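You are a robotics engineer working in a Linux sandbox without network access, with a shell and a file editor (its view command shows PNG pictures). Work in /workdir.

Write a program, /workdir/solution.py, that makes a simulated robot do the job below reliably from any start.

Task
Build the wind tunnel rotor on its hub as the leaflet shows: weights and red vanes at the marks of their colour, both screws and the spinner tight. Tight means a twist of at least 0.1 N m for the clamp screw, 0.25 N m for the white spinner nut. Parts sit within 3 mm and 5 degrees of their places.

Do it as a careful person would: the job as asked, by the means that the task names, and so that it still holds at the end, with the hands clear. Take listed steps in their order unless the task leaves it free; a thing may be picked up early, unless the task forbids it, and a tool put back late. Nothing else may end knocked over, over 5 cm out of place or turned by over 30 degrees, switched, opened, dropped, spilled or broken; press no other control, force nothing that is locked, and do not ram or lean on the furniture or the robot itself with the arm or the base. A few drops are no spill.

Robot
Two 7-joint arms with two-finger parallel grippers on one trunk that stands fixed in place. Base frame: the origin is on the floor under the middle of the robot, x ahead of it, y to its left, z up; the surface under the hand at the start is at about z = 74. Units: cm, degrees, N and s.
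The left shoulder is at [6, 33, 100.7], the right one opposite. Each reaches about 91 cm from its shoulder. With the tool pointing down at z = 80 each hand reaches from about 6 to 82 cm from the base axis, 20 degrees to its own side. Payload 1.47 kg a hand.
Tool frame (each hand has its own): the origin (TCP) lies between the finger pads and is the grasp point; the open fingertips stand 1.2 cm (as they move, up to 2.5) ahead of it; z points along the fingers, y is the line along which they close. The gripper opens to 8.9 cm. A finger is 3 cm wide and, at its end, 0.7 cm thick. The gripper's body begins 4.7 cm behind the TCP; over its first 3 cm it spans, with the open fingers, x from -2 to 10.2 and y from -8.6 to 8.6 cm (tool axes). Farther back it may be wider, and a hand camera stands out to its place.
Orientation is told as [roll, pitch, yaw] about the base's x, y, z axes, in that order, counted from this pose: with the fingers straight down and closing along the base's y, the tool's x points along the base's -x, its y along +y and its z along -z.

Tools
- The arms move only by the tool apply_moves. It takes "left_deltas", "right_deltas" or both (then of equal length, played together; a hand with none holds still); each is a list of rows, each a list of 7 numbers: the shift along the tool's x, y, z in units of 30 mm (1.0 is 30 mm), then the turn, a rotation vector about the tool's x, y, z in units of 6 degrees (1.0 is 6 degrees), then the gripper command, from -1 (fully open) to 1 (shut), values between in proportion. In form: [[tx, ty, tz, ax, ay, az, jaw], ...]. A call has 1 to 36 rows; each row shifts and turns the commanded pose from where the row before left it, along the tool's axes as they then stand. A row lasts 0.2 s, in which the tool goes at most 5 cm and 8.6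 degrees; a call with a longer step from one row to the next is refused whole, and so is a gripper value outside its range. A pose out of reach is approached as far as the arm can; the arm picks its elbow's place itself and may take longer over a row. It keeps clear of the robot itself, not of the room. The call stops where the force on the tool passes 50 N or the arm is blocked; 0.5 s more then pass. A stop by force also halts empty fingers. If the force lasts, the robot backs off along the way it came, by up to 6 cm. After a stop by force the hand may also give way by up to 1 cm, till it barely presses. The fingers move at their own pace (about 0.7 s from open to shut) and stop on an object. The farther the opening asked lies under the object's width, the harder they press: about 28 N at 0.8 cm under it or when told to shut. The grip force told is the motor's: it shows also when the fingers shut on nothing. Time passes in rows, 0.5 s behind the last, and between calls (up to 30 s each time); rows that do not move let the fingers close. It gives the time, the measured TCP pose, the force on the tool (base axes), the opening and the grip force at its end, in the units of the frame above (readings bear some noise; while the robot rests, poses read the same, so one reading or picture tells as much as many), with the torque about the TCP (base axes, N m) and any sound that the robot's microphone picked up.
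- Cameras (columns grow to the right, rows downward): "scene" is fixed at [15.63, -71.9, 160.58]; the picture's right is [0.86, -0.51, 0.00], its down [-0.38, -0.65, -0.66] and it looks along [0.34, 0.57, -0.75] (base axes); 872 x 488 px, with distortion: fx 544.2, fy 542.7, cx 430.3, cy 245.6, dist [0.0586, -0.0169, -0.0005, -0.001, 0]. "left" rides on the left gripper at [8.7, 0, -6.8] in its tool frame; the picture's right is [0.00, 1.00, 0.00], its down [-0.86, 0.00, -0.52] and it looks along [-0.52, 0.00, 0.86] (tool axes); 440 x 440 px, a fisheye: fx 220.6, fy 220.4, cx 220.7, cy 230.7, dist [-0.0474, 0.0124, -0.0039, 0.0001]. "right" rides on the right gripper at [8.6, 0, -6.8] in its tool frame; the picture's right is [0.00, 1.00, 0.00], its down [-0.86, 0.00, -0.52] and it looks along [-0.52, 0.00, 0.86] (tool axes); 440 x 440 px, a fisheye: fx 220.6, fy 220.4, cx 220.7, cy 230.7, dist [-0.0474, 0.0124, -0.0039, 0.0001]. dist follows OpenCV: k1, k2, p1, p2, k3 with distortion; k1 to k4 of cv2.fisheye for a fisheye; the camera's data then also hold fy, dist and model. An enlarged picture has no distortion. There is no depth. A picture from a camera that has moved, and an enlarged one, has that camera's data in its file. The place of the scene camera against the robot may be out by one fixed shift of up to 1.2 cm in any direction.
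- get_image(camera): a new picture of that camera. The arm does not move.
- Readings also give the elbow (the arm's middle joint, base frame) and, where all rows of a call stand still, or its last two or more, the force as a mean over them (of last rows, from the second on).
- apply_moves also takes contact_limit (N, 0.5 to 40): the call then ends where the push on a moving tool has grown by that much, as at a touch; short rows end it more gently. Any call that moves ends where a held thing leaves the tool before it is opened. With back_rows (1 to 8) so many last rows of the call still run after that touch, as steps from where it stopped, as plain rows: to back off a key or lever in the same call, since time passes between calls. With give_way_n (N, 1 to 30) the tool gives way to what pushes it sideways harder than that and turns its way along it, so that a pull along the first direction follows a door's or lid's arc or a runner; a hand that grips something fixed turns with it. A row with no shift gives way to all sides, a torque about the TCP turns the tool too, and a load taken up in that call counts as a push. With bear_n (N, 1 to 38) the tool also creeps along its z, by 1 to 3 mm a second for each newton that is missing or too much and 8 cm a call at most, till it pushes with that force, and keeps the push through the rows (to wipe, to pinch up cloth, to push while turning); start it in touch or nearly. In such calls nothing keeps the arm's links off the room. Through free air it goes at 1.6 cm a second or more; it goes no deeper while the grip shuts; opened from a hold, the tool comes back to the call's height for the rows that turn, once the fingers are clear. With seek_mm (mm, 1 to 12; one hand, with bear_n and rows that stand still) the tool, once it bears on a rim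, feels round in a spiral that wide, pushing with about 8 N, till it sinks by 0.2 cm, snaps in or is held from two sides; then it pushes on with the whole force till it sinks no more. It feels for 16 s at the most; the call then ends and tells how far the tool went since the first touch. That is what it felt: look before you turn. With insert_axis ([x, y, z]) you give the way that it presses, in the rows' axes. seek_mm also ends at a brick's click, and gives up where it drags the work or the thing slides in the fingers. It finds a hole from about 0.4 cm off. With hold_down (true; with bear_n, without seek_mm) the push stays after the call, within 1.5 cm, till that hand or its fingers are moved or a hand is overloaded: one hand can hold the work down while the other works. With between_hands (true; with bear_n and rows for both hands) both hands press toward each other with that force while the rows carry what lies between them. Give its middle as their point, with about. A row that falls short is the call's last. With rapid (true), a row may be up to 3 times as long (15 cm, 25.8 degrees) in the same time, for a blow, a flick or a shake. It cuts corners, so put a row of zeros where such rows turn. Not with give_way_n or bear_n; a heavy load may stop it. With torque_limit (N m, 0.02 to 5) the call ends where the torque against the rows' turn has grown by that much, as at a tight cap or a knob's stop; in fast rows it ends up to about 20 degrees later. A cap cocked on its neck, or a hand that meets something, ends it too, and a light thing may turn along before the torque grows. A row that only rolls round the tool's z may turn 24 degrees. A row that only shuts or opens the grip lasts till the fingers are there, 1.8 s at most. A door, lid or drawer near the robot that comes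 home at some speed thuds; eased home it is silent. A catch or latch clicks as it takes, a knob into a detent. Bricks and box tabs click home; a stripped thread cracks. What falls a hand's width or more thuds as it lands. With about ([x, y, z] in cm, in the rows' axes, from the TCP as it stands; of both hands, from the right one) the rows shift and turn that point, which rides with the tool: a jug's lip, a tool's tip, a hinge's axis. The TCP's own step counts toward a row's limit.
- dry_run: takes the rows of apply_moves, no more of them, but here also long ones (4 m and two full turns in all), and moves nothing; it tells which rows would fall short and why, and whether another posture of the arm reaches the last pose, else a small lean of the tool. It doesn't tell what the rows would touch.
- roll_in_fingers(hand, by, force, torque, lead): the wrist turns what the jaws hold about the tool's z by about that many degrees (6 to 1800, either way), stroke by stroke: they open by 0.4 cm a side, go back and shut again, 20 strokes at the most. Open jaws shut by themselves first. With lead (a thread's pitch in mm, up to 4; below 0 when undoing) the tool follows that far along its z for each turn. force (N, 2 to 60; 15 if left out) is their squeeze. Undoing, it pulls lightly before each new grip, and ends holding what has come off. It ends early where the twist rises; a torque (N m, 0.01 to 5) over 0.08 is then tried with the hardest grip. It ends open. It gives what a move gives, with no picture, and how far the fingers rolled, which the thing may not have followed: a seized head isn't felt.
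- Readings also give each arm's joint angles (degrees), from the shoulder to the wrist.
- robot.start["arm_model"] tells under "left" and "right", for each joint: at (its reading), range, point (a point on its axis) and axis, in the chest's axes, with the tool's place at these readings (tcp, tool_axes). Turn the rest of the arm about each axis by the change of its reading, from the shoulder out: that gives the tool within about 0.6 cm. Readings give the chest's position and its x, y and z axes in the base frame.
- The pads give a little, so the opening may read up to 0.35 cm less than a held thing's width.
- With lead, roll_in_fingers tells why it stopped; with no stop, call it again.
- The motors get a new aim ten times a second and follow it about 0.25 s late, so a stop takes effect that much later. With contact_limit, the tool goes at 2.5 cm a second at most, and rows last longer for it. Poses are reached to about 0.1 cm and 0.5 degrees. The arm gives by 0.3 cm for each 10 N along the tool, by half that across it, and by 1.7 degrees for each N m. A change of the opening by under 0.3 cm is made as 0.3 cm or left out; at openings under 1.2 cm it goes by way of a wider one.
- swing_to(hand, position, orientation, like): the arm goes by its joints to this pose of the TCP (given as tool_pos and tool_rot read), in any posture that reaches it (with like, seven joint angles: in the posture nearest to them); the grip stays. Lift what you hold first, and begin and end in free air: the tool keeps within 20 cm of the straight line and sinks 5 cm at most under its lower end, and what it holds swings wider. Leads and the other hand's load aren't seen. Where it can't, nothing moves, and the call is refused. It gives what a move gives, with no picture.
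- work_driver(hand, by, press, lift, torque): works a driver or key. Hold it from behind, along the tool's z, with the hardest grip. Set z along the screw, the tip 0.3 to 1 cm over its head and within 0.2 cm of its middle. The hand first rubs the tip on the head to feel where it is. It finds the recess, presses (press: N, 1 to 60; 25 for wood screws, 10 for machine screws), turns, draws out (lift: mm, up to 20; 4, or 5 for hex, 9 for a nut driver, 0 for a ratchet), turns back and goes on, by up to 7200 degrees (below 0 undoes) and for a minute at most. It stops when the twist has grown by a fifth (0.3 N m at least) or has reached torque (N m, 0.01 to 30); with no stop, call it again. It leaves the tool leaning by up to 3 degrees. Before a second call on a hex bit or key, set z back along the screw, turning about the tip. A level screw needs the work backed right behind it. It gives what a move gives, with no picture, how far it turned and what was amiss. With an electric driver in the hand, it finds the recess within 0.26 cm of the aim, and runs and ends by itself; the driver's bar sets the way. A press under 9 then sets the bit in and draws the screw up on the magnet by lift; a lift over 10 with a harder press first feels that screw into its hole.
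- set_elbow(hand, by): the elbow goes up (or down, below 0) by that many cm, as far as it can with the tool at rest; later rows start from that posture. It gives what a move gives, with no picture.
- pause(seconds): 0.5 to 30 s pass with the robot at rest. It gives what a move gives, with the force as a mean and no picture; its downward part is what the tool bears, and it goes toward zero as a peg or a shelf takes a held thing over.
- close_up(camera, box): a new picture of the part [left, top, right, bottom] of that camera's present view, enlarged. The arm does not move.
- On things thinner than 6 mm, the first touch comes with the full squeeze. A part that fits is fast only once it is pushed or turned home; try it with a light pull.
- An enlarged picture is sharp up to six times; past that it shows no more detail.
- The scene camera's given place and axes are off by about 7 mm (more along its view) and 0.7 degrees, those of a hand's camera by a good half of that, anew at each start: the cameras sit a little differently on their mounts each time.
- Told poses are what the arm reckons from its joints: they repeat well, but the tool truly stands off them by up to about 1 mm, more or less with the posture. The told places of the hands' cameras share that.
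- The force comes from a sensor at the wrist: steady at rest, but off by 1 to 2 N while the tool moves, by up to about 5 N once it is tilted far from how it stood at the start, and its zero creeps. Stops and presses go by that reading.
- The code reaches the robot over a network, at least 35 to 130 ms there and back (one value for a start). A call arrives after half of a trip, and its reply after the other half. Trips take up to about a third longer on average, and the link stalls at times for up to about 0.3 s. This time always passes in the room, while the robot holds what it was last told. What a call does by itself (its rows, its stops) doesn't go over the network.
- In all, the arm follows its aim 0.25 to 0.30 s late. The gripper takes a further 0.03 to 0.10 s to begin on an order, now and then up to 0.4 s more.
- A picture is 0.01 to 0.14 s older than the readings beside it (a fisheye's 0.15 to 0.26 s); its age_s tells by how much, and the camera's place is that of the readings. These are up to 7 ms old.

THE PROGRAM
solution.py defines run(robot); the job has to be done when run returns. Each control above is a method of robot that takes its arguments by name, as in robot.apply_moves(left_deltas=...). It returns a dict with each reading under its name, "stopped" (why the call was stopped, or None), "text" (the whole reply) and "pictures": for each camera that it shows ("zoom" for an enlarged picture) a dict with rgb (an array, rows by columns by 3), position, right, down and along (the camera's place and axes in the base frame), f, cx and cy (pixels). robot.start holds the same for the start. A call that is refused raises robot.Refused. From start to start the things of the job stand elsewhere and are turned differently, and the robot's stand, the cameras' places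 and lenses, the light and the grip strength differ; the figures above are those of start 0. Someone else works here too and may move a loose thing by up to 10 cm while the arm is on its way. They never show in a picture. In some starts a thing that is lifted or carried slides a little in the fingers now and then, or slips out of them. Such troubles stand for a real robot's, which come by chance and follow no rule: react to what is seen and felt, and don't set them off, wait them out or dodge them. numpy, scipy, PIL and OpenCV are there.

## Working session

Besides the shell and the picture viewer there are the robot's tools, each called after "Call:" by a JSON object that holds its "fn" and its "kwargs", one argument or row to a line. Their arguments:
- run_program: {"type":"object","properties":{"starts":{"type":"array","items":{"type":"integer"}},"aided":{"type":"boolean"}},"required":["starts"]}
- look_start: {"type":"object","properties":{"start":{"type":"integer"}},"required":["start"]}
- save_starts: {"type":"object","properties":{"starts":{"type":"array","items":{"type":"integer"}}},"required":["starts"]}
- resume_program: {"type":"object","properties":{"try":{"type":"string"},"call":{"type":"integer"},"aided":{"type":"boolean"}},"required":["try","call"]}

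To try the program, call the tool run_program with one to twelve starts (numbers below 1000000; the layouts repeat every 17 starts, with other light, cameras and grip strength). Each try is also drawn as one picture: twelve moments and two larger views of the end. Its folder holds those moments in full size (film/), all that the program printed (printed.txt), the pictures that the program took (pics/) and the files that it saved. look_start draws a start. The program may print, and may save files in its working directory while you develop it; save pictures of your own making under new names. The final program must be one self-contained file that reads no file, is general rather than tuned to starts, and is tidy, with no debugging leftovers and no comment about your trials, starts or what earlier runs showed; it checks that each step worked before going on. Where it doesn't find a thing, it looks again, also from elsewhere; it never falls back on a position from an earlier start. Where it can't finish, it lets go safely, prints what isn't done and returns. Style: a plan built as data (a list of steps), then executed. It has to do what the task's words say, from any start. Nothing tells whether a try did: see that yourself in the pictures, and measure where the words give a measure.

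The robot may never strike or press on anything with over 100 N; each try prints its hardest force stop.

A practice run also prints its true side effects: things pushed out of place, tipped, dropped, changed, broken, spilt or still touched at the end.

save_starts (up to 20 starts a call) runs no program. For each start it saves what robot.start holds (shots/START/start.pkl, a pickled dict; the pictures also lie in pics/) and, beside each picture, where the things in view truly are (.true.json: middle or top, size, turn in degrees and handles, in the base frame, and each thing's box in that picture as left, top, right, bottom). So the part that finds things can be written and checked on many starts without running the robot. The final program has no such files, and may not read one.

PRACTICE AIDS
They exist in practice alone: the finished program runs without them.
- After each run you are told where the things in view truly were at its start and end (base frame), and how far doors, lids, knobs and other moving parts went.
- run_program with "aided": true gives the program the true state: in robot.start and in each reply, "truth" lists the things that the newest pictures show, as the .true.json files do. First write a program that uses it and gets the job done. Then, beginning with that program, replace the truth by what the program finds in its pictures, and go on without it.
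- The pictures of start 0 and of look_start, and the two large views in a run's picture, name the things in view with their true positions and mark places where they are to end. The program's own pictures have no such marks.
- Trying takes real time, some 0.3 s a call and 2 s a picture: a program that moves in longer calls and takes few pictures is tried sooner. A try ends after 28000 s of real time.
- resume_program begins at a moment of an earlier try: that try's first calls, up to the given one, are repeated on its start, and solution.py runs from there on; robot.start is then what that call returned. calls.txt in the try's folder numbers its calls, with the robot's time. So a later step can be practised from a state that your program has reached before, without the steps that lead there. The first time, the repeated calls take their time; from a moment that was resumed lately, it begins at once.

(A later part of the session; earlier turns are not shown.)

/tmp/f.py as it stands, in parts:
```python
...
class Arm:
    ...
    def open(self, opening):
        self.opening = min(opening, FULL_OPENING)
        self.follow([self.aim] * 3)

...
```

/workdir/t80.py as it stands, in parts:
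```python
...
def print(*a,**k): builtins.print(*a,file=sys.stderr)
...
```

```bash
cd /workdir && python3 - <<'E'
import glob,re
for f in sorted(glob.glob('runs/04[12]*/log.txt')):
    L=[re.sub(' +',' ',l.replace('np.float64','').strip()) for l in open(f)]; bias=0
    for i,l in enumerate(L):
        if 'STEP' in l: bias=0
        if 'stands out' in l: bias+=float(l.split('stands out')[1])
        if 'insert screw' in l and '041_start97' not in f:
            left=float(l.split('insert screw')[1].split()[0])
            if left<.3 and 'contact_limit\': 6' in L[i+1]:
                P=lambda s:[float(x) for x in re.search(r' p\[(.*?)\]',s).group(1).split(',')]
                R=lambda s:[float(x) for x in re.search(r' r\[(.*?)\]',s).group(1).split(',')]
                a,b=P(L[i-1]),P(L[i+1]); held=b[2]-a[2]<.3
                m=re.search(r'changed by (.*?) as|changed(.*?)as the',L[i-1]); 
                print(f[5:8]+f[14:-8].rjust(4),l.split()[0],'HELD' if held else '    ','left %5.2f raw %5.2f'%(left,left+bias),'tilt %2.0f'%max(map(abs,R(L[i-1])[:2])),l.split('insert screw')[1].split(' ',2)[2],'up',[round(y-x,2) for x,y in zip(a,b)],re.search(r' F\[(.*?)\]',L[i+1]).group(0),re.search(r' w[\d.]+',L[i+1]).group(0))
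E
grep -m1 -A0 "contact_limit': 2.5" runs/041_start95/log.txt | cut -c1-700
```

```text
041 100 [597 HELD left  0.07 raw  0.07 tilt  0 [-0.5 0.2 0.1] [-0.02 0.01] up [0.0, 0.0, -0.01]  F[-0.2, 0.0, 0.1]  w1.08
041 100 [610 HELD left  0.03 raw  0.03 tilt  0 [0.2 0.7 0.4] [0.04 0. ] up [0.0, -0.01, -0.01]  F[-0.1, 0.4, -0.2]  w1.08
041 101 [735 HELD left  0.08 raw  0.08 tilt  0 [-0.3 -0.4 -0.4] [ 0. -0.04] up [-0.01, 0.04, 0.02]  F[-0.6, 0.5, 0.4]  w1.05
041 102 [646 HELD left  0.04 raw  0.04 tilt  0 [-0.6 -1.1 1.1] [-0.06 0.03] up [0.0, 0.02, 0.0]  F[-2.0, -0.7, 1.8]  w1.08
041 102 [660 HELD left  0.04 raw  0.04 tilt  0 [ 0. -0.9 1. ] [0.02 0.02] up [0.0, 0.0, 0.0]  F[0.0, -1.2, 0.9]  w1.04
041 103 [668 HELD left -0.01 raw -0.01 tilt  0 [-0.3 0.2 0.1] [0.01 0.08] up [-0.03, -0.04, 0.0]  F[0.2, 0.1, 0.1]  w1.04
041 103 [684 HELD left  0.04 raw  0.04 tilt  0 [-0.1 0.1 0.2] [-0.02 0.07] up [0.03, -0.08, -0.04]  F[0.0, 0.0, -0.3]  w1.08
041  92 [651      left  0.17 raw  0.17 tilt 15 [ 0.1 0. -0.3] [ 0.06 -0.02] up [-0.1, -0.01, 0.81]  F[0.3, -0.1, -0.3]  w1.04
041  92 [655      left  0.18 raw  0.18 tilt 15 [-0.3 0.2 -0.3] [ 0.05 -0.03] up [0.13, -0.04, 0.83]  F[0.2, -0.1, -0.3]  w1.04
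041  92 [686 HELD left -0.01 raw -0.01 tilt  0 [ 0.6 -0.3 -0.2] [ 0.06 -0. ] up [-0.03, 0.02, -0.01]  F[0.3, 0.2, -0.2]  w1.04
041  93 [683 HELD left  0.07 raw  0.07 tilt 15 [ 0.7 -0.8 0.2] [ 0.08 -0.05] up [-0.01, 0.03, 0.01]  F[0.2, -0.2, -0.2]  w1.03
041  93 [696 HELD left  0.01 raw  0.01 tilt  0 [ 1.2 0. -0.4] [ 0.04 -0. ] up [0.0, 0.0, 0.0]  F[0.3, 0.0, -0.2]  w1.03
041  94 [572 HELD left  0.02 raw  0.02 tilt  0 [-0.6 0.7 0.9] [-0.01 0.06] up [-0.01, -0.01, 0.01]  F[-1.1, 0.1, 0.4]  w1.08
041  94 [588 HELD left  0.06 raw  0.06 tilt  0 [-1. 0.2 0.3] [-0.03 0.06] up [0.01, 0.0, 0.01]  F[-0.7, 0.2, 0.3]  w1.08
041  95 [653      left -0.01 raw -0.01 tilt  0 [-0.3 0.6 0.2] [-0.04 0.06] up [0.02, -0.09, 0.79]  F[-0.7, 0.0, -0.2]  w1.04
041  95 [663 HELD left -0.02 raw -0.02 tilt  0 [ 0.2 -0.4 0. ] [-0.02 0.1 ] up [-0.01, 0.04, 0.01]  F[-0.5, -0.3, 0.1]  w1.04
041  95 [681      left  0.01 raw  0.01 tilt  0 [ 0. -0.1 -2.4] [-0.08 0.01] up [0.08, -0.04, 1.02]  F[0.5, 0.0, 0.5]  w1.04
041  95 [691      left  0.07 raw  0.07 tilt  0 [ 0.2 -0.8 0.6] [-0.09 0.09] up [0.06, 0.11, 0.87]  F[0.4, 0.2, 0.7]  w1.04
041  95 [695 HELD left -0.02 raw -0.02 tilt  0 [ 1.8 -0.5 0.4] [-0.07 0.08] up [-0.01, -0.01, -0.05]  F[1.3, -0.9, -0.4]  w1.04
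041  96 [546 HELD left -0.12 raw -0.12 tilt  0 [ 0.6 -0.1 0.5] [0.01 0.11] up [-0.02, -0.05, -0.01]  F[0.5, -0.6, 0.4]  w1.08
041  96 [562 HELD left -0.10 raw -0.10 tilt  0 [ 1.2 -0.1 0.6] [0.09 0.06] up [-0.03, -0.03, 0.01]  F[0.9, -0.4, 0.2]  w1.04
041  98 [624 HELD left -0.10 raw -0.10 tilt  0 [ 0. -0.3 1.6] [-0.01 -0.12] up [0.01, 0.01, -0.01]  F[-0.2, -0.3, 2.2]  w1.09
041  98 [640      left  0.10 raw  0.10 tilt  0 [-0.4 -0.6 0.9] [-0.06 -0.02] up [0.3, -0.04, 0.63]  F[-0.3, -1.2, 7.7]  w1.04
041  98 [645 HELD left  0.01 raw  0.01 tilt  0 [-3. 0.1 1.8] [-0.05 -0.01] up [0.04, 0.01, -0.01]  F[-2.2, -0.7, 0.8]  w1.04
041  99 [649 HELD left  0.02 raw  0.02 tilt 15 [-0.6 0.1 0.2] [-0.03 0.02] up [-0.03, -0.03, -0.03]  F[-1.0, -0.2, -0.1]  w1.05
041  99 [668 HELD left -0.16 raw -0.16 tilt  0 [-0.6 0.3 0.4] [-0.05 -0.01] up [0.04, 0.01, 0.05]  F[-0.2, -0.1, 0.5]  w1.09
042 104 [608 HELD left -0.19 raw -0.08 tilt  1 [-0.6 -3.3 0.1] [ 0.04 -0.13] up [-0.02, 0.08, -0.02]  F[0.0, -1.1, -0.3]  w1.08
042 105 [677      left -0.07 raw  0.02 tilt 15 [-1.1 0.6 0.5] [0.01 0.18] up [0.07, -0.09, 0.8]  F[-0.7, 0.2, 0.4]  w1.08
042 105 [681      left -0.20 raw -0.11 tilt 15 [ 3.1 2.5 -1.7] [-0. 0.17] up [-0.06, -0.05, 0.9]  F[-0.7, 0.1, 0.3]  w1.08
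042 105 [687 HELD left -0.27 raw -0.18 tilt 15 [ 1.2 0.8 -0.5] [-0.03 0.07] up [0.01, 0.0, 0.0]  F[-0.2, 0.1, 0.0]  w1.08
042 105 [706 HELD left -0.17 raw  0.08 tilt  2 [-1.5 2.6 0.5] [-0.01 0.2 ] up [0.0, -0.06, -0.08]  F[-1.3, 1.5, -0.3]  w1.04
042 106 [602      left -0.17 raw -0.04 tilt  2 [ 2.2 2. -1.5] [0.08 0.12] up [-0.02, -0.08, 0.91]  F[-0.4, -0.4, 0.9]  w1.09
042 106 [607 HELD left -0.20 raw -0.07 tilt  2 [-0.1 1.2 1. ] [0.08 0.11] up [0.02, -0.01, 0.01]  F[-0.4, 0.4, 0.6]  w1.09
042 106 [647      left -0.19 raw -0.11 tilt  0 [ 1.9 -2.1 -1.6] [ 0.08 -0.16] up [-0.15, 0.1, 0.93]  F[-0.1, -0.2, 0.4]  w1.09
042 106 [652 HELD left -0.21 raw -0.13 tilt  0 [-0.1 -0.8 0.5] [ 0.07 -0.19] up [0.0, 0.0, -0.01]  F[-0.4, -0.7, 0.7]  w1.09
042 107 [638 HELD left -0.04 raw  0.15 tilt 17 [ 2.2 1.8 -0.5] [0.08 0.31] up [0.0, -0.03, 0.04]  F[2.2, 1.9, -0.3]  w1.05
042 107 [657 HELD left -0.22 raw -0.10 tilt  2 [-0.2 2.5 -1.2] [0.01 0.27] up [0.01, 0.07, 0.01]  F[0.9, 3.4, -0.7]  w1.08
042 108 [679      left  0.20 raw  0.33 tilt 18 [0.8 1.5 1.2] [0.02 0.03] up [-0.02, 0.0, 0.85]  F[0.1, 0.8, 1.0]  w1.08
042 108 [683      left -0.04 raw  0.09 tilt 18 [0.8 1.5 1. ] [0.13 0.22] up [0.06, -0.16, 0.87]  F[0.0, 0.8, 1.0]  w1.05
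042 108 [688      left -0.03 raw  0.10 tilt 18 [0.1 1.3 1. ] [0.09 0.14] up [0.01, -0.07, 0.82]  F[-0.3, 0.7, 0.9]  w1.05
042 108 [692      left -0.01 raw  0.12 tilt 18 [4. 1.6 1. ] [0.04 0.08] up [-0.14, 0.03, 0.8]  F[0.3, 0.8, 0.9]  w1.05
042 108 [734      left  0.20 raw  0.47 tilt 22 [1. 1.6 1.3] [0.06 0.11] up [-0.07, -0.11, 0.84]  F[0.6, 0.9, 1.0]  w1.05
042 108 [738      left  0.16 raw  0.43 tilt 22 [0.9 1.4 1.5] [0.12 0.08] up [0.01, -0.14, 0.79]  F[0.6, 1.0, 1.3]  w1.05
042 108 [743      left -0.01 raw  0.26 tilt 22 [1.7 1.6 1.5] [0.12 0.18] up [-0.09, -0.02, 0.79]  F[0.7, 1.0, 1.1]  w1.05
042 108 [761      left -0.02 raw  0.25 tilt 22 [0. 2.1 1.6] [0.16 0.16] up [0.05, -0.12, 0.85]  F[0.7, 1.0, 1.3]  w1.05
042 108 [800 HELD left  0.20 raw  0.38 tilt 19 [ 0.2 -4.9 0.9] [-0.08 -0.47] up [0.14, 0.2, 0.16]  F[-1.1, 1.5, 3.6]  w0.0
042 108 [901      left -0.11 raw -0.02 tilt 15 [0.9 1.1 1.1] [0.1 0.12] up [0.13, -0.07, 0.83]  F[1.3, 0.7, 0.9]  w1.05
042 108 [905      left -0.08 raw  0.01 tilt 15 [1.1 0.8 1.2] [0.08 0.15] up [0.06, 0.02, 0.8]  F[1.1, 1.1, 0.9]  w1.05
042 108 [909      left -0.09 raw  0.00 tilt 15 [3.9 1.4 1. ] [0.08 0.11] up [-0.2, 0.03, 0.96]  F[1.4, 1.0, 0.8]  w1.05
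042 108 [913      left  0.27 raw  0.36 tilt 14 [2. 1.7 1.1] [-0.05 0.06] up [-0.05, -0.07, 0.87]  F[1.2, 0.9, 0.8]  w1.05
042 108 [919      left  0.23 raw  0.32 tilt 15 [2.5 2.2 0.6] [-0.06 -0.03] up [0.01, -0.1, 0.87]  F[1.3, 0.8, 0.9]  w1.05
042 108 [923      left -0.06 raw  0.03 tilt 15 [1.1 1.8 1.1] [ 0.02 -0.05] up [0.1, -0.04, 0.75]  F[1.2, 1.0, 0.7]  w1.05
042 108 [938 HELD left -0.06 raw  0.03 tilt 15 [1.3 1.8 0.8] [-0.03 -0.16] up [-0.02, -0.05, -0.04]  F[1.8, 1.8, 0.5]  w1.05
042 109 [792 HELD left -0.09 raw  0.16 tilt 11 [-0.8 -0.4 0. ] [0.06 0. ] up [0.0, 0.0, 0.04]  F[-0.7, -0.6, -0.2]  w1.04
042 109 [822      left  0.19 raw  0.25 tilt  5 [-0.5 -0.5 0. ] [0.11 0.18] up [0.03, -0.09, 0.79]  F[-0.4, -0.5, 0.1]  w1.07
042 109 [826      left -0.16 raw -0.10 tilt  5 [-0.4 -0.6 0.4] [-0.08 0.08] up [-0.06, 0.02, 0.8]  F[-0.4, -0.6, -0.1]  w1.07
042 109 [829      left -0.08 raw -0.02 tilt  5 [-0.7 0.3 0. ] [-0.15 0.06] up [0.02, -0.06, 0.81]  F[-0.3, -0.4, -0.1]  w1.04
042 109 [842      left -0.16 raw -0.10 tilt  5 [ 0. -1. 1.1] [-0.09 0.28] up [-0.09, -0.03, 0.78]  F[-0.6, -0.4, 0.1]  w1.04
042 109 [846      left -0.14 raw -0.08 tilt  5 [ 0.3 0.2 -0.1] [-0.28 0.15] up [0.0, -0.05, 0.96]  F[-0.2, -0.6, -0.1]  w1.04
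042 109 [857      left  0.27 raw  0.33 tilt  5 [-0.1 -0.4 0.7] [ 0.3 -0.16] up [-0.03, -0.01, 0.82]  F[-0.3, -0.5, 0.0]  w1.04
042 109 [943      left  0.27 raw  0.12 tilt 11 [-0.1 0.4 1.6] [-0.28 0.18] up [0.03, -0.1, 0.78]  F[-0.4, -0.3, 0.4]  w1.04
042 109 [1551      left  0.29 raw  0.52 tilt 23 [0.7 0.1 0.6] [ 0.1 -0.06] up [-0.05, 0.04, 0.9]  F[-0.1, 0.7, 0.7]  w1.04
042 110 [616 HELD left -0.20 raw  0.04 tilt  1 [1.3 0. 0.9] [0.05 0.09] up [-0.01, 0.0, -0.03]  F[0.0, 0.1, 0.0]  w1.04
042 110 [690 HELD left -0.16 raw  0.09 tilt 15 [ 0.8 -0.6 0.6] [ 0.04 -0.27] up [-0.01, 0.0, 0.0]  F[-0.2, -0.2, 0.0]  w1.04
042 111 [595 HELD left -0.17 raw -0.12 tilt  2 [ 0. -0.2 0.7] [0.01 0.23] up [0.01, 0.01, 0.0]  F[0.1, -0.1, 0.2]  w1.08
042 111 [619 HELD left -0.16 raw -0.06 tilt  3 [-0.3 0.3 0.4] [0.05 0.27] up [0.02, -0.03, 0.01]  F[0.3, 0.1, 0.3]  w1.08
042 112 [580 HELD left -0.18 raw -0.03 tilt  2 [0.3 1. 0.2] [0.05 0.1 ] up [0.0, 0.01, -0.01]  F[-0.3, 0.3, 0.7]  w1.08
042 112 [598 HELD left -0.20 raw -0.05 tilt  2 [ 0.2 -0.1 1.2] [ 0.06 -0.09] up [-0.01, 0.04, -0.01]  F[0.6, -0.8, 1.1]  w1.05
042 116 [662      left -0.09 raw  0.01 tilt  7 [ 0.8 -0.2 0.4] [-0.06 -0.18] up [-0.02, 0.05, 0.86]  F[0.6, -0.1, -0.2]  w1.05
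042 116 [667      left -0.14 raw -0.04 tilt  7 [ 0.2 -0.2 0.7] [ 0.02 -0.25] up [0.05, 0.03, 0.79]  F[0.6, 0.0, -0.4]  w1.05
042 116 [682      left -0.22 raw -0.12 tilt  7 [ 1.5 -0.2 1.5] [-0.01 -0.32] up [0.05, 0.02, 0.65]  F[0.8, -0.1, -0.2]  w1.07
042 116 [685      left  0.25 raw  0.35 tilt  7 [ 0.6 -0.1 0.3] [ 0.25 -0.18] up [0.02, 0.0, 0.81]  F[0.6, -0.3, -0.6]  w1.07
042 116 [734      left  0.21 raw  0.12 tilt 10 [ 0.4 -0.6 -0.2] [-0.05 -0.37] up [0.05, 0.05, 0.9]  F[0.8, -0.1, -0.2]  w1.07
042 116 [842 HELD left -0.11 raw -0.04 tilt 14 [ 1.3 -1.3 -0.4] [-0.14 -0.05] up [0.01, 0.04, 0.0]  F[1.3, -1.0, -0.4]  w1.07
042 116 [912      left  0.27 raw  0.45 tilt 22 [ 1.2 -0.9 -0.2] [-0.27 -0.24] up [-0.05, 0.02, 0.85]  F[0.7, 0.1, -0.4]  w1.05
042 116 [916 HELD left -0.04 raw  0.14 tilt 22 [0.9 0.1 0.2] [-0.16 -0.42] up [0.04, 0.02, 0.03]  F[0.3, 0.1, -0.5]  w1.07
042 118 [703 HELD left -0.11 raw  0.09 tilt 16 [-0.5 2.2 -0.2] [0.05 0.35] up [0.0, -0.02, 0.0]  F[-2.3, 3.9, -0.6]  w1.04
042 118 [721      left -0.17 raw -0.09 tilt  3 [ 2.1 2.6 -3.2] [0.05 0.25] up [-0.1, -0.21, 0.95]  F[0.1, -0.9, -0.9]  w1.04
042 118 [730      left -0.16 raw -0.08 tilt  3 [-1.7 1.2 -0.6] [0.06 0.24] up [0.1, -0.06, 0.84]  F[0.1, -0.7, -1.1]  w1.04
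042 118 [735      left -0.16 raw -0.08 tilt  3 [ 1. -0.7 -0.6] [0.02 0.18] up [-0.03, -0.01, 0.85]  F[0.2, -0.8, -0.9]  w1.04
042 118 [781      left -0.03 raw  0.02 tilt  6 [-0.2 0. -1. ] [0.03 0.22] up [0.03, -0.06, 0.87]  F[-0.1, -0.7, -1.0]  w1.09
042 118 [785      left  0.09 raw  0.14 tilt  6 [ 2.4 2.2 -1.4] [0.01 0.13] up [-0.12, -0.05, 0.81]  F[0.0, -0.7, -1.2]  w1.09
042 118 [803      left  0.11 raw  0.16 tilt  6 [-0.6 -0.4 -1.4] [0.22 0.32] up [0.05, 0.04, 0.86]  F[-0.1, -0.8, -1.0]  w1.64
042 118 [806      left -0.05 raw  0.00 tilt  6 [-0.1 -0.6 -0.4] [-0.22 0.19] up [-0.09, -0.01, 0.82]  F[0.1, -0.6, -1.3]  w1.64
042 118 [810      left -0.06 raw -0.01 tilt  6 [-0.1 -0.5 -0.6] [-0.22 -0.19] up [-0.03, -0.02, 0.75]  F[-0.1, -0.5, -1.3]  w1.64
042 118 [813      left -0.04 raw  0.01 tilt  6 [-0.2 -0.4 -0.2] [-0.03 -0.27] up [0.03, 0.0, 0.81]  F[0.1, -0.3, -1.1]  w1.64
042 118 [816      left -0.05 raw  0.00 tilt  6 [ 0. -0.4 -0.5] [ 0.29 -0.18] up [-0.01, 0.0, 0.78]  F[-0.2, -0.6, -1.3]  w1.64
042 118 [1094      left -0.02 raw  0.24 tilt 20 [-1.1 -0.2 1.3] [0.11 0.21] up [-0.01, -0.02, 0.82]  F[-1.0, -0.2, 0.7]  w1.04
042 118 [1113      left -0.00 raw  0.26 tilt 20 [-1.3 -0.2 0.5] [0.07 0.38] up [0.01, -0.05, 0.78]  F[-1.1, -0.4, 0.1]  w1.04
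042 118 [1162      left  0.18 raw  0.58 tilt 31 [-1. -0.4 1.6] [0.03 0.25] up [-0.08, 0.0, 0.77]  F[-0.9, -0.3, 0.7]  w1.04
042 118 [1344 HELD left  0.06 raw  0.21 tilt 14 [ 1.7 1.7 -1.1] [-0.02 0.24] up [-0.12, 0.09, 0.21]  F[-1.3, 2.6, 2.8]  w0.0
042 120 [623      left -0.21 raw -0.15 tilt  2 [ 1.6 1.6 -1.6] [-0.01 0.2 ] up [-0.07, -0.05, 0.92]  F[0.5, 0.5, 0.5]  w1.04
042 120 [630      left -0.22 raw -0.16 tilt  2 [ 0.5 0.6 -1.3] [0. 0.19] up [0.09, 0.01, 1.01]  F[0.6, 0.3, 0.7]  w1.04
042 120 [634      left -0.22 raw -0.16 tilt  2 [1.1 1.4 0.7] [-0.01 0.2 ] up [-0.03, 0.0, 0.79]  F[0.8, 0.5, 0.9]  w1.04
042 120 [641      left -0.12 raw -0.06 tilt  2 [2.6 3. 0.7] [-0.02 0.1 ] up [-0.08, -0.15, 0.84]  F[0.4, 0.3, 0.7]  w1.04
042 120 [656      left -0.06 raw  0.00 tilt  2 [1.9 0.3 0.3] [-0.2 0.17] up [-0.04, 0.04, 0.91]  F[0.7, 0.5, 0.8]  w1.04
042 120 [691      left -0.05 raw -0.09 tilt  6 [1.9 2. 0.9] [-0.03 0.25] up [-0.02, -0.15, 0.82]  F[1.0, 0.5, 0.8]  w1.09
042 120 [711 HELD left -0.15 raw -0.19 tilt  6 [0.5 0.3 1.2] [-0.01 0.29] up [0.0, 0.0, 0.01]  F[0.9, 0.5, 0.8]  w1.09
042 120 [727      left -0.07 raw  0.02 tilt  3 [1.4 3.8 1.3] [-0.01 0.57] up [0.04, -0.31, 0.8]  F[0.5, 0.6, 0.9]  w1.04
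042 120 [787      left -0.00 raw  0.05 tilt  9 [0.9 0.4 1. ] [0.06 0.12] up [-0.04, -0.01, 0.84]  F[1.0, 0.5, 0.7]  w1.04
042 120 [790      left  0.01 raw  0.06 tilt  9 [3.1 2.8 0.8] [-0.04 0.25] up [-0.09, -0.09, 0.73]  F[0.8, 0.7, 0.8]  w1.04
042 120 [810      left  0.01 raw  0.06 tilt  9 [0.9 0.6 1. ] [-0.02 0.29] up [-0.01, 0.02, 0.86]  F[0.8, 0.2, 0.9]  w1.04
042 120 [838      left  0.22 raw  0.29 tilt 17 [1.1 0.1 1. ] [0.09 0.07] up [-0.06, 0.01, 0.76]  F[1.1, 0.2, 0.5]  w1.04
042 120 [841      left  0.18 raw  0.25 tilt 16 [1.5 0. 1. ] [-0.1 0.13] up [-0.05, 0.0, 0.78]  F[1.2, 0.3, 0.8]  w1.04
042 120 [859      left  0.20 raw  0.27 tilt 16 [0.7 0.4 1.1] [0.04 0.3 ] up [-0.04, -0.01, 0.79]  F[0.9, 0.0, 0.8]  w1.04
042 120 [1456 HELD left -0.30 raw -0.23 tilt  2 [0.6 0.4 1.1] [ 0.01 -0.23] up [-0.01, 0.01, -0.01]  F[-0.1, 0.9, 0.7]  w1.04
   #653 apply r 14 {'contact_limit': 2.5} p[50.49, -8.3, 85.22] r[-0.1, 0.0, 77.2] F[-0.3, 0.6, 0.2] T[0.04, -0.07, 0.01] w1.04 g28.2 q[7, 17, 23, 117, -9, 48, 138] stopped in row 12 (right hand): the force on the tool changed by as much as was asked; the commanded pose now lies on the row's line, as far along as the tool got right joints allow a turn about the tool's z of: [40.0, -350.0] | stopped in row 12 (right hand): the force on the tool changed by as much as was asked; the commanded pose now lies on the row's line, as far along as the tool got
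```

```bash
cd /workdir && wc -l src/* && diff -r src_041 src; cat ed.py
```

```text
   238 src/10_core.py
   269 src/20_fit.py
    95 src/25_models.py
   133 src/27_world.py
    68 src/28_kinds.py
   257 src/30_arm.py
   314 src/40_find.py
   137 src/45_grips.py
   313 src/50_cell.py
   190 src/55_routes.py
   292 src/60_handling.py
   263 src/70_job.py
  2569 total
diff -r src_041/30_arm.py src/30_arm.py
80c80
<         return q is not None and np.abs(q - self.joints).max() > 60
---
>         return q is not None and np.abs(q - self.joints).max() > 40
diff -r src_041/55_routes.py src/55_routes.py
7a8
> EDGE_MARGIN = 15    # how far from the bench's edge parts are best laid down or handed over
115c116
<                     (9, 14, 22), self.free_places(thing, MIDDLE, 4.0, 3), (0, 20), (0, -25, 25)):
---
>                     (9, 14, 22), self.free_places(thing, MIDDLE, 4.0, 5), (0, 20), (0, -25, 25)):
123c124
<         """Places on the bare bench with so much room round them, those near this point first."""
---
>         """Places on the bare bench with so much room round them, those near this point and off the edge first."""
128c129,130
<         rows, columns = np.nonzero(cv2.distanceTransform(bare, cv2.DIST_L2, 5)[::4, ::4] * survey.CELL > room)
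---
>         free, inside = (cv2.distanceTransform(m, cv2.DIST_L2, 5)[::4, ::4] * survey.CELL for m in (bare, survey.bench))
>         rows, columns = np.nonzero(free > room)
129a132,133
>         cost = np.linalg.norm(spots[:, :2] - near, axis=1) + 2.5 * np.maximum(EDGE_MARGIN - inside[rows, columns], 0)
>         spots = spots[np.argsort(cost)]
131,132c135,136
<             places.append(spots[np.linalg.norm(spots[:, :2] - near, axis=1).argmin()])
<             spots = spots[np.linalg.norm(spots - places[-1], axis=1) > apart]
---
>             places.append(spots[0])
>             spots = spots[np.linalg.norm(spots - spots[0], axis=1) > apart]
diff -r src_041/60_handling.py src/60_handling.py
176a177,205
>     def touch_disc(self, arm, over):
>         """Touches the disc beside a screw's hole with the tip of the load, to learn how far that stands out."""
>         across = unit((over @ arm.grip.tool)[:3, 1] * (1, 1, 0))
>         beside = moved(over, math.copysign(1.6, across @ (over - arm.hub)[:3, 3]) * across)
>         beside = at_height(beside, arm.hub[2, 3] + POST_HEIGHT + DISC_THICKNESS)
>         arm.move(moved(beside, 2 * EZ) @ arm.grip.tool)
>         longer = arm.feel(moved(beside, -1.5 * EZ) @ arm.grip.tool, 3, 0.2) - 1.5
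>         trace("stands out", longer)
>         if abs(longer) > 1.3:
>             raise Trouble(f"the tip of the {arm.load.kind.name} does not meet the disc where it should")
>         arm.grip = replace(arm.grip, tool=shift(z=longer) @ arm.grip.tool)
>         arm.move(moved(beside, 1.75 * EZ) @ arm.grip.tool, 1.0)
> 
>     def gauge_screw(self, arm, over):
>         """Brings a screw to a pose over its hole, and learns by touch and sight how it sits in the fingers."""
>         self.travel(arm, over @ arm.grip.tool)
>         self.touch_disc(arm, over)
>         view = arm.close_up(arm.load.corners, 1.2)
>         guess, across = view.tool @ inv(arm.grip.tool), view.tool[:3, 1]
>         axes = np.column_stack([np.cross(across, EZ), across, EZ])
>         tilted = (pose(guess[:3, 3], rotm(angle * across) @ guess[:3, :3]) for angle in (0, 8, -8))
>         where, share = max((fit([view], CLAMP_SCREW.features, start, (0.3, 0.05, 0, 0, 5, 0), 0.2, 0.7,
>                                 self.obstacles(), axes) for start in tilted), key=lambda f: f[1] - tilt_of(f[0]) / 100)
>         trace("gauged", (where - guess)[:3, 3] @ axes, tilt_of(where), share)
>         note([view], CLAMP_SCREW, where)
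>         if share < 0.3:
>             raise Trouble(f"the screw is not to be made out in the {arm.name} hand")
>         arm.grip = replace(arm.grip, tool=inv(where) @ view.tool)
> 
202a232
>         over = moved(seat, (depth + 2) * EZ)
204c234,237
<             self.hover(arm, moved(seat, (depth + 2) * EZ), attempt > 0)
---
>             if kind is CLAMP_SCREW:
>                 self.gauge_screw(arm, over)
>             else:
>                 self.hover(arm, over, attempt > 0)
diff -r src_041/70_job.py src/70_job.py
107,118c107,109
<         """Sets the bit over a screw's head. A touch on the disc beside it tells how far the bit stands out."""
<         across = (head @ arm.grip.tool)[:3, 1] * (1, 1, 0)
<         outward = math.copysign(1, across @ (head - arm.hub)[:3, 3]) * unit(across)
<         beside = moved(head, 1.6 * outward + (POST_HEIGHT + DISC_THICKNESS + arm.hub[2, 3] - head[2, 3]) * EZ)
<         self.hover(arm, moved(beside, 3.5 * EZ))
<         arm.move(moved(beside, 2 * EZ) @ arm.grip.tool)
<         longer = arm.feel(moved(beside, -1.5 * EZ) @ arm.grip.tool, 3, 0.3) - 1.5
<         trace("bit", longer)
<         if longer < -1.3:
<             raise Trouble("the bit does not reach the disc")
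<         arm.grip = replace(arm.grip, tool=shift(z=longer) @ arm.grip.tool)
<         arm.move(moved(head, 1.6 * outward + 0.7 * EZ) @ arm.grip.tool, 1.0)
---
>         """Sets the bit over a screw's head."""
>         self.hover(arm, moved(head, 2.5 * EZ))
>         self.touch_disc(arm, head)
def sub(f,a,b,n=1):
    import glob
    f=glob.glob('/workdir/src/%s_*'%f)[0] if isinstance(f,int) else f
    s=open(f).read(); assert a in s,(f,a); open(f,'w').write(s.replace(a,b) if n==0 else s.replace(a,b,n))
def cut(f,a,b,new):
    """replaces from a up to (not including) b"""
    import glob
    f=glob.glob('/workdir/src/%s_*'%f)[0] if isinstance(f,int) else f
    s=open(f).read(); i=s.index(a); j=s.index(b,i+1) if b else len(s); open(f,'w').write(s[:i]+new+s[j:])
```

```bash
cd /workdir && cat src/60_handling.py
```

```text
# ---------------------------------------------------------------- handling

# depth: from how far above its seat a part may meet something. entered: within what height of
# its seat it is surely in its last guide.
Fitting = namedtuple("Fitting", "depth entered")
FITTINGS = {BLUE_WEIGHT: Fitting(1.6, 1.25), BRASS_WEIGHT: Fitting(1.6, 1.25), DOWEL: Fitting(1.6, 1.5),
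            RED_VANE: Fitting(1.8, 1.4), BLACK_VANE: Fitting(1.8, 1.4), CLAMP: Fitting(6.5, 1.0),
            CLAMP_SCREW: Fitting(0.5, 0.25), YELLOW: Fitting(4.4, 2.4), GREEN: Fitting(2.6, 0.7),
            NUT: Fitting(0.4, 0.2), DRIVER: Fitting(6.5, 5.0)}
PECKS = [ray(first + 60 * k, radius) for first, radius in ((0, 0.16), (30, 0.3)) for k in range(6)]


class Handler(Planner):
    """Takes things up, carries them and puts them in or down."""

    def sight(self, arm, thing):
        """Where the arm's camera shows a thing to lie, or None if it is not at its place."""
        view = arm.close_up(thing.corners, 1.5)
        where, share = fit([view], thing.kind.features, thing.where, (0.5, 0.5, 0, 0, 0, 4), 0.25, 0.7,
                           self.obstacles(thing))
        far, angle = gap(where, thing.where)
        trace("sight", thing.kind.name, (where - thing.where)[:2, 3], angle, share)
        note([view], thing.kind, where)
        return where if share > 0.35 and far < 0.7 and angle < 8 else None

    def reach_for(self, arm, thing, grip):
        """From where it hovers, brings the open fingers round a thing; for a very low one, onto the bench."""
        goal = thing.where @ grip.tool
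        if self.forearm_spare(arm, line(arm.aim, goal)) < -0.4:
            raise Trouble(f"the {arm.name} forearm has no room on the way to the {thing.kind.name}")
        beyond = 0.4 if put(goal, (0, 0, tip_of(grip.width)))[2] < BENCH + 0.12 else 0.0
        short = arm.feel(goal @ shift(z=beyond), step=0.5, via=goal @ shift(z=1.5 - HOVER)) - beyond
        trace("reach", short, (inv(goal) @ arm.pose)[:3, 3])
        if short > 0.35:
            thing.sure = False
            raise Trouble(f"the fingers met something on their way to the {thing.kind.name}")

    def close_on(self, arm, thing, grip):
        before = arm.pose
        arm.open(0)
        trace("width", arm.width, grip.width)
        under, over = (0.6 * grip.width, grip.play - 0.3) if grip.loose else (0.45, 0.35)
        if not max(0.15, grip.width - under) < arm.width < grip.width + over:
            thing.sure = False
            raise Trouble(f"the fingers closed to {arm.width:.1f} cm, which is not the {thing.kind.name}'s width")
        off = (inv(thing.where @ grip.tool) @ before)[:3, 3]
        arm.load, arm.grip = thing, replace(grip, tool=grip.tool @ shift(off[0], 0, off[2]))

    def take(self, thing, stance):
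        """Grips a thing and lifts it clear."""
        _, arm, grip, thing.where = stance
        arm.opening = grip.width + grip.play
        for _ in range(2):
            self.travel(arm, thing.where @ grip.tool @ shift(z=-HOVER))
            where = self.sight(arm, thing)
            if where is None:
                thing.sure = False
                raise Lost(f"the {thing.kind.name} is not where it was")
            thing.where = where
            self.reach_for(arm, thing, grip)
            where = self.sight(arm, thing)
            if where is not None and gap(where, thing.where)[0] < 0.35:
                break
        self.close_on(arm, thing, grip)
        self.lift(arm)

    def lift(self, arm):
        """Draws the load straight up till it is free of whatever it stands in, as far as there is headroom."""
        thing, things = arm.load, self.obstacles()
        heights = np.arange(1.0, 10.0)
        free = [clearance(things, thing.kind.skin, [moved(thing.where, d * EZ)]) >= 0.5 for d in heights]
        rise = next((d for d, here, above in zip(heights, free, free[1:]) if here and above), 8) + 0.5
        roofs = [Thing(Kind("roof", [piece]), np.eye(4)) for other in things for piece in other.pieces
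                 if piece[:, 2].min() > thing.corners[:, 2].max()]
        for over, points in ((things, hand(round(arm.width, 1)).skin), (roofs, arm.skin)):
            least = clearance(over, points, [arm.aim], 0.2, floor=0) - 0.1
            rise = next((d - 0.4 for d in np.arange(0.5, rise, 0.5)
                         if clearance(over, points, [moved(arm.aim, d * EZ)], floor=0) < least), rise)
        if arm.feel(moved(arm.aim, rise * EZ), 25, 0.5) > 0.7:
            self.let_go(arm)
            raise Trouble(f"the {thing.kind.name} does not come free")

    def let_go(self, arm):
        """Opens the fingers a little and draws the hand back."""
        if arm.load and arm.load is not self.other(arm).load:
            arm.load.sure = False
        arm.load = None
        if arm.width > arm.opening + 0.12:
            arm.open(arm.width + RELEASE)
        arm.follow(line(arm.aim, arm.aim @ shift(z=-HOVER), 1.5))
        arm.aim = arm.pose

    def hand_over(self, giving, taking):
        giver, taker = giving.arm, taking.arm
        thing, features = giver.load, giver.load.kind.features
        self.travel(giver, giving.where @ giver.grip.tool)
        taker.opening = taking.grip.width + taking.grip.play
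        where = taking.where
        for _ in range(3):
            hover = where @ taking.grip.tool @ shift(z=-HOVER)
            self.travel(taker, hover)
            views = [arm.close_up(put(where, thing.kind.corners), 1.2) for arm in (taker, giver)]
            fingers = [Thing(Kind("fingers", finger_pieces(giver.width)), giver.pose)]
            where, share = in_fingers(views[1], views[0], thing.kind, where, fingers, askew=2)
            where, _ = fit(views[:1], features, where, (0.1, 0.1, 0, 0, 0, 0), 0.15, 0, fingers, taker.pose[:3, :3])
            trace("handover", (inv(taking.where) @ where)[:3, 3], rotv(inv(taking.where) @ where), share)
            note(views, thing.kind, where)
            if share < 0.3:
                raise Trouble(f"the {thing.kind.name} is not to be made out in the {giver.name} hand")
            if gap(hover, where @ taking.grip.tool @ shift(z=-HOVER))[0] < 1.5:
                break
        giver.grip, thing.where = replace(giver.grip, tool=inv(where) @ giver.pose), where
        self.reach_for(taker, thing, taking.grip)
        self.close_on(taker, thing, taking.grip)
        self.let_go(giver)

    def carry(self, thing, route):
        """Takes a thing up unless it is held, and hands it on as the route says. Returns the last stance."""
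        self.failures.update((start.arm, start.grip) for start, _ in route)
        trace("route", thing.kind.name, thing.middle, [(s.arm.name, s.grip.width, round(s.cost + e.cost, 1)) for s, e in route])
        if route[0][0].arm.load is not thing:
            self.take(thing, route[0][0])
        for (_, giving), (taking, _) in zip(route, route[1:]):
            self.hand_over(giving, taking)
        return route[-1][1]

    def view_of_load(self, arm):
        """The other hand's view of the load. The arm turns the load toward that hand till it can take one."""
        helper, thing, radius = self.other(arm), arm.load, arm.load.kind.radius

        def flank(tool):
            """The side of the fingers that faces the helper, away from the hand's own camera."""
            return math.copysign(1, tool[1, 1] * helper.side) * tool[:3, 1] - 0.6 * tool[:3, 0]
        for share in (0.2, 0.6, 1.0, None):
            target = np.r_[thing.middle[:2], min(thing.middle[2], put(arm.aim, (0, 0, tip_of(arm.width)))[2] - 1.4)]
            views = self.look(helper, target, slant(heading(flank(arm.aim)), 25), max(22, 14 + 1.5 * radius),
                              radius + 2, self.obstacles() + arm.bulk[:1])
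            self.park(helper)
            if views:
                return views[0]
            if share is None:
                raise Trouble(f"the {helper.name} camera gets no view of the {thing.kind.name}")
            nearer = pose(target + share * np.r_[MIDDLE - target[:2], 0])
            turned = max((nearer @ turn(z=angle) @ pose(-target) @ arm.aim for angle in range(-90, 91, 15)),
                         key=lambda tool: (arm.posture(tool) is not None, flank(tool)[1] * helper.side))
            raised = [moved(turned, rise * EZ) for rise in range(0, 26, 2)]
            self.travel(arm, max(raised, key=lambda where: clearance(self.obstacles(), arm.skin, [where], 3)))

    def check_load(self, arm, thorough=False):
        """Sees how the load sits in the fingers. If it has shifted, the other hand's camera looks too."""
        thing, features, things = arm.load, arm.load.kind.features, self.obstacles()
        view = arm.close_up(thing.corners, 1.2)
        guess, spin = view.tool @ inv(arm.grip.tool), 2 if thing.kind is CLAMP else 0
        where, share = fit([view], features, guess, (0.08, 0.05, 0.1, 0, 0, spin), 0.2, 0.5, things, view.tool[:3, :3])
        trace("load", (inv(view.tool) @ where - inv(arm.grip.tool))[:3, 3], gap(where, guess)[1], share)
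        if thorough or share < 0.45 or gap(where, guess)[0] > 0.18:
            other, view = self.view_of_load(arm), arm.close_up(thing.corners, 1.5)
            guess, things = view.tool @ inv(arm.grip.tool), things + arm.bulk[:1]
            where, share = in_fingers(view, other, thing.kind, guess, things)
            where, _ = fit([view], features, where, (0.1, 0.05, 0, 0, 0, 0), 0.15, 0, things, view.tool[:3, :3])
            trace("load2", (inv(view.tool) @ where - inv(arm.grip.tool))[:3, 3], gap(where, guess)[1], share, 1)
            note([other], thing.kind, where)
            if share < 0.3:
                raise Trouble(f"the {thing.kind.name} is not to be made out in the {arm.name} hand")
        note([view], thing.kind, where)
        arm.grip = replace(arm.grip, tool=inv(where) @ view.tool)

    def hover(self, arm, where, thorough=False):
        """Brings the load to a pose, allowing for how it sits in the fingers."""
        self.travel(arm, where @ arm.grip.tool)
        self.check_load(arm, thorough)
        if gap(arm.aim, where @ arm.grip.tool)[0] > 0.6:
            self.travel(arm, where @ arm.grip.tool)

    def touch_disc(self, arm, over):
        """Touches the disc beside a screw's hole with the tip of the load, to learn how far that stands out."""
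        across = unit((over @ arm.grip.tool)[:3, 1] * (1, 1, 0))
        beside = moved(over, math.copysign(1.6, across @ (over - arm.hub)[:3, 3]) * across)
        beside = at_height(beside, arm.hub[2, 3] + POST_HEIGHT + DISC_THICKNESS)
        arm.move(moved(beside, 2 * EZ) @ arm.grip.tool)
        longer = arm.feel(moved(beside, -1.5 * EZ) @ arm.grip.tool, 3, 0.2) - 1.5
        trace("stands out", longer)
        if abs(longer) > 1.3:
            raise Trouble(f"the tip of the {arm.load.kind.name} does not meet the disc where it should")
        arm.grip = replace(arm.grip, tool=shift(z=longer) @ arm.grip.tool)
        arm.move(moved(beside, 1.75 * EZ) @ arm.grip.tool, 1.0)

    def gauge_screw(self, arm, over):
        """Brings a screw to a pose over its hole, and learns by touch and sight how it sits in the fingers."""
        self.travel(arm, over @ arm.grip.tool)
        self.touch_disc(arm, over)
        view = arm.close_up(arm.load.corners, 1.2)
        guess, across = view.tool @ inv(arm.grip.tool), view.tool[:3, 1]
        axes = np.column_stack([np.cross(across, EZ), across, EZ])
        tilted = (pose(guess[:3, 3], rotm(angle * across) @ guess[:3, :3]) for angle in (0, 8, -8))
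        where, share = max((fit([view], CLAMP_SCREW.features, start, (0.3, 0.05, 0, 0, 5, 0), 0.2, 0.7,
                                self.obstacles(), axes) for start in tilted), key=lambda f: f[1] - tilt_of(f[0]) / 100)
        trace("gauged", (where - guess)[:3, 3] @ axes, tilt_of(where), share)
        note([view], CLAMP_SCREW, where)
        if share < 0.3:
            raise Trouble(f"the screw is not to be made out in the {arm.name} hand")
        arm.grip = replace(arm.grip, tool=inv(where) @ view.tool)

    def lower(self, arm, goal):
        """Lowers the load from where it hovers. Tells whether it went in."""
        entered, is_screw = FITTINGS[arm.load.kind].entered, arm.load.kind is CLAMP_SCREW
        left = arm.sink(goal[2, 3], gently=is_screw)
        trace("insert", arm.load.kind.name, left, arm.read("force"), (arm.pose - goal)[:2, 3])
        if 0.25 < left < entered:
            left = arm.push(goal[2, 3] + 0.1, 20) - goal[2, 3]
            trace("pushed", left)
        return arm.is_held() if is_screw else left < max(0.25, entered - 0.5)

    def grope(self, arm, goal):
        """Brings the load to one place after the other where its hole may be."""
        yield
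        if arm.load.kind in (DOWEL, CLAMP_SCREW):
            above = (FITTINGS[arm.load.kind].depth + 0.4) * EZ
            for offset in PECKS:
                arm.move(moved(goal, above + offset), 0.5, 0.08)
                yield
        else:
            for _ in range(2):
                arm.seek(0.35)
                yield

    def insert(self, arm, seat):
        """Puts the load into its seat, and keeps hold of it."""
        kind, depth = arm.load.kind, FITTINGS[arm.load.kind].depth
        over = moved(seat, (depth + 2) * EZ)
        for attempt in range(3):
            if kind is CLAMP_SCREW:
                self.gauge_screw(arm, over)
            else:
                self.hover(arm, over, attempt > 0)
            goal = seat @ arm.grip.tool
            arm.move(moved(goal, (depth + 0.4) * EZ), within=0.06)
            if any(self.lower(arm, goal) for _ in self.grope(arm, goal)):
                return
            self.lift(arm)
        raise Trouble(f"the {kind.name} does not go into its place")

    def set_down(self, arm, where):
        goal = where @ arm.grip.tool
        self.travel(arm, moved(goal, 4 * EZ))
        if arm.feel(moved(goal, -1.5 * EZ)) > 3.2:
            self.survey.rule_out(arm.load.middle, arm.load.kind.radius + 3)
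            raise Trouble(f"the place for the {arm.load.kind.name} is not free")
        self.let_go(arm)

    def put_aside(self, thing, seat=None):
        """Moves a thing to a handy place on the bench. Tells whether there was a way to do so."""
        thing = thing if thing.sure else self.make_sure(thing)
        route = thing and self.detour(thing, seat)
        if route:
            end = self.carry(thing, route)
            self.set_down(end.arm, end.where)
        return bool(route)

    def put_away(self, arm):
        """Frees a hand: the driver goes back into its stand, anything else onto the bench."""
        thing = arm.load
        self.lift(arm)
        for stand in self.loose(STAND_KIND) if thing.kind is DRIVER else ():
            seat, start = stand.where @ IN_STAND, Stance(0, arm, arm.grip, thing.where)
            end = self.stance(arm, thing, seat, arm.grip)
            route = [(start, end)] if end else self.relay(thing, [start], seat, sum(GRIPS[DRIVER], []))
            if route:
                arm = self.carry(thing, route).arm
                self.insert(arm, seat)
                self.let_go(arm)
                thing.where, thing.sure = seat, True
                return
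        end = next(self.lay_downs(thing, arm, arm.grip, thing.middle[:2]), None)
        self.set_down(arm, end.where if end else self.plain_way_down(arm))

    def free_hands(self):
        """Gets both hands empty and clear of everything."""
        self.reckon_falls()
        for arm in sorted(self.arms, key=lambda a: bool(a.load)):
            if arm.load:
                self.put_away(arm)
            elif clearance(self.obstacles() + self.other(arm).bulk, arm.skin, [arm.aim], 1.5) < 1.5:
                self.let_go(arm)

    def give_up_load(self, arm):
        """The last resort: sets the load down by feel, right where it is."""
        if arm.load:
            arm.sink(BENCH)
            self.let_go(arm)
```

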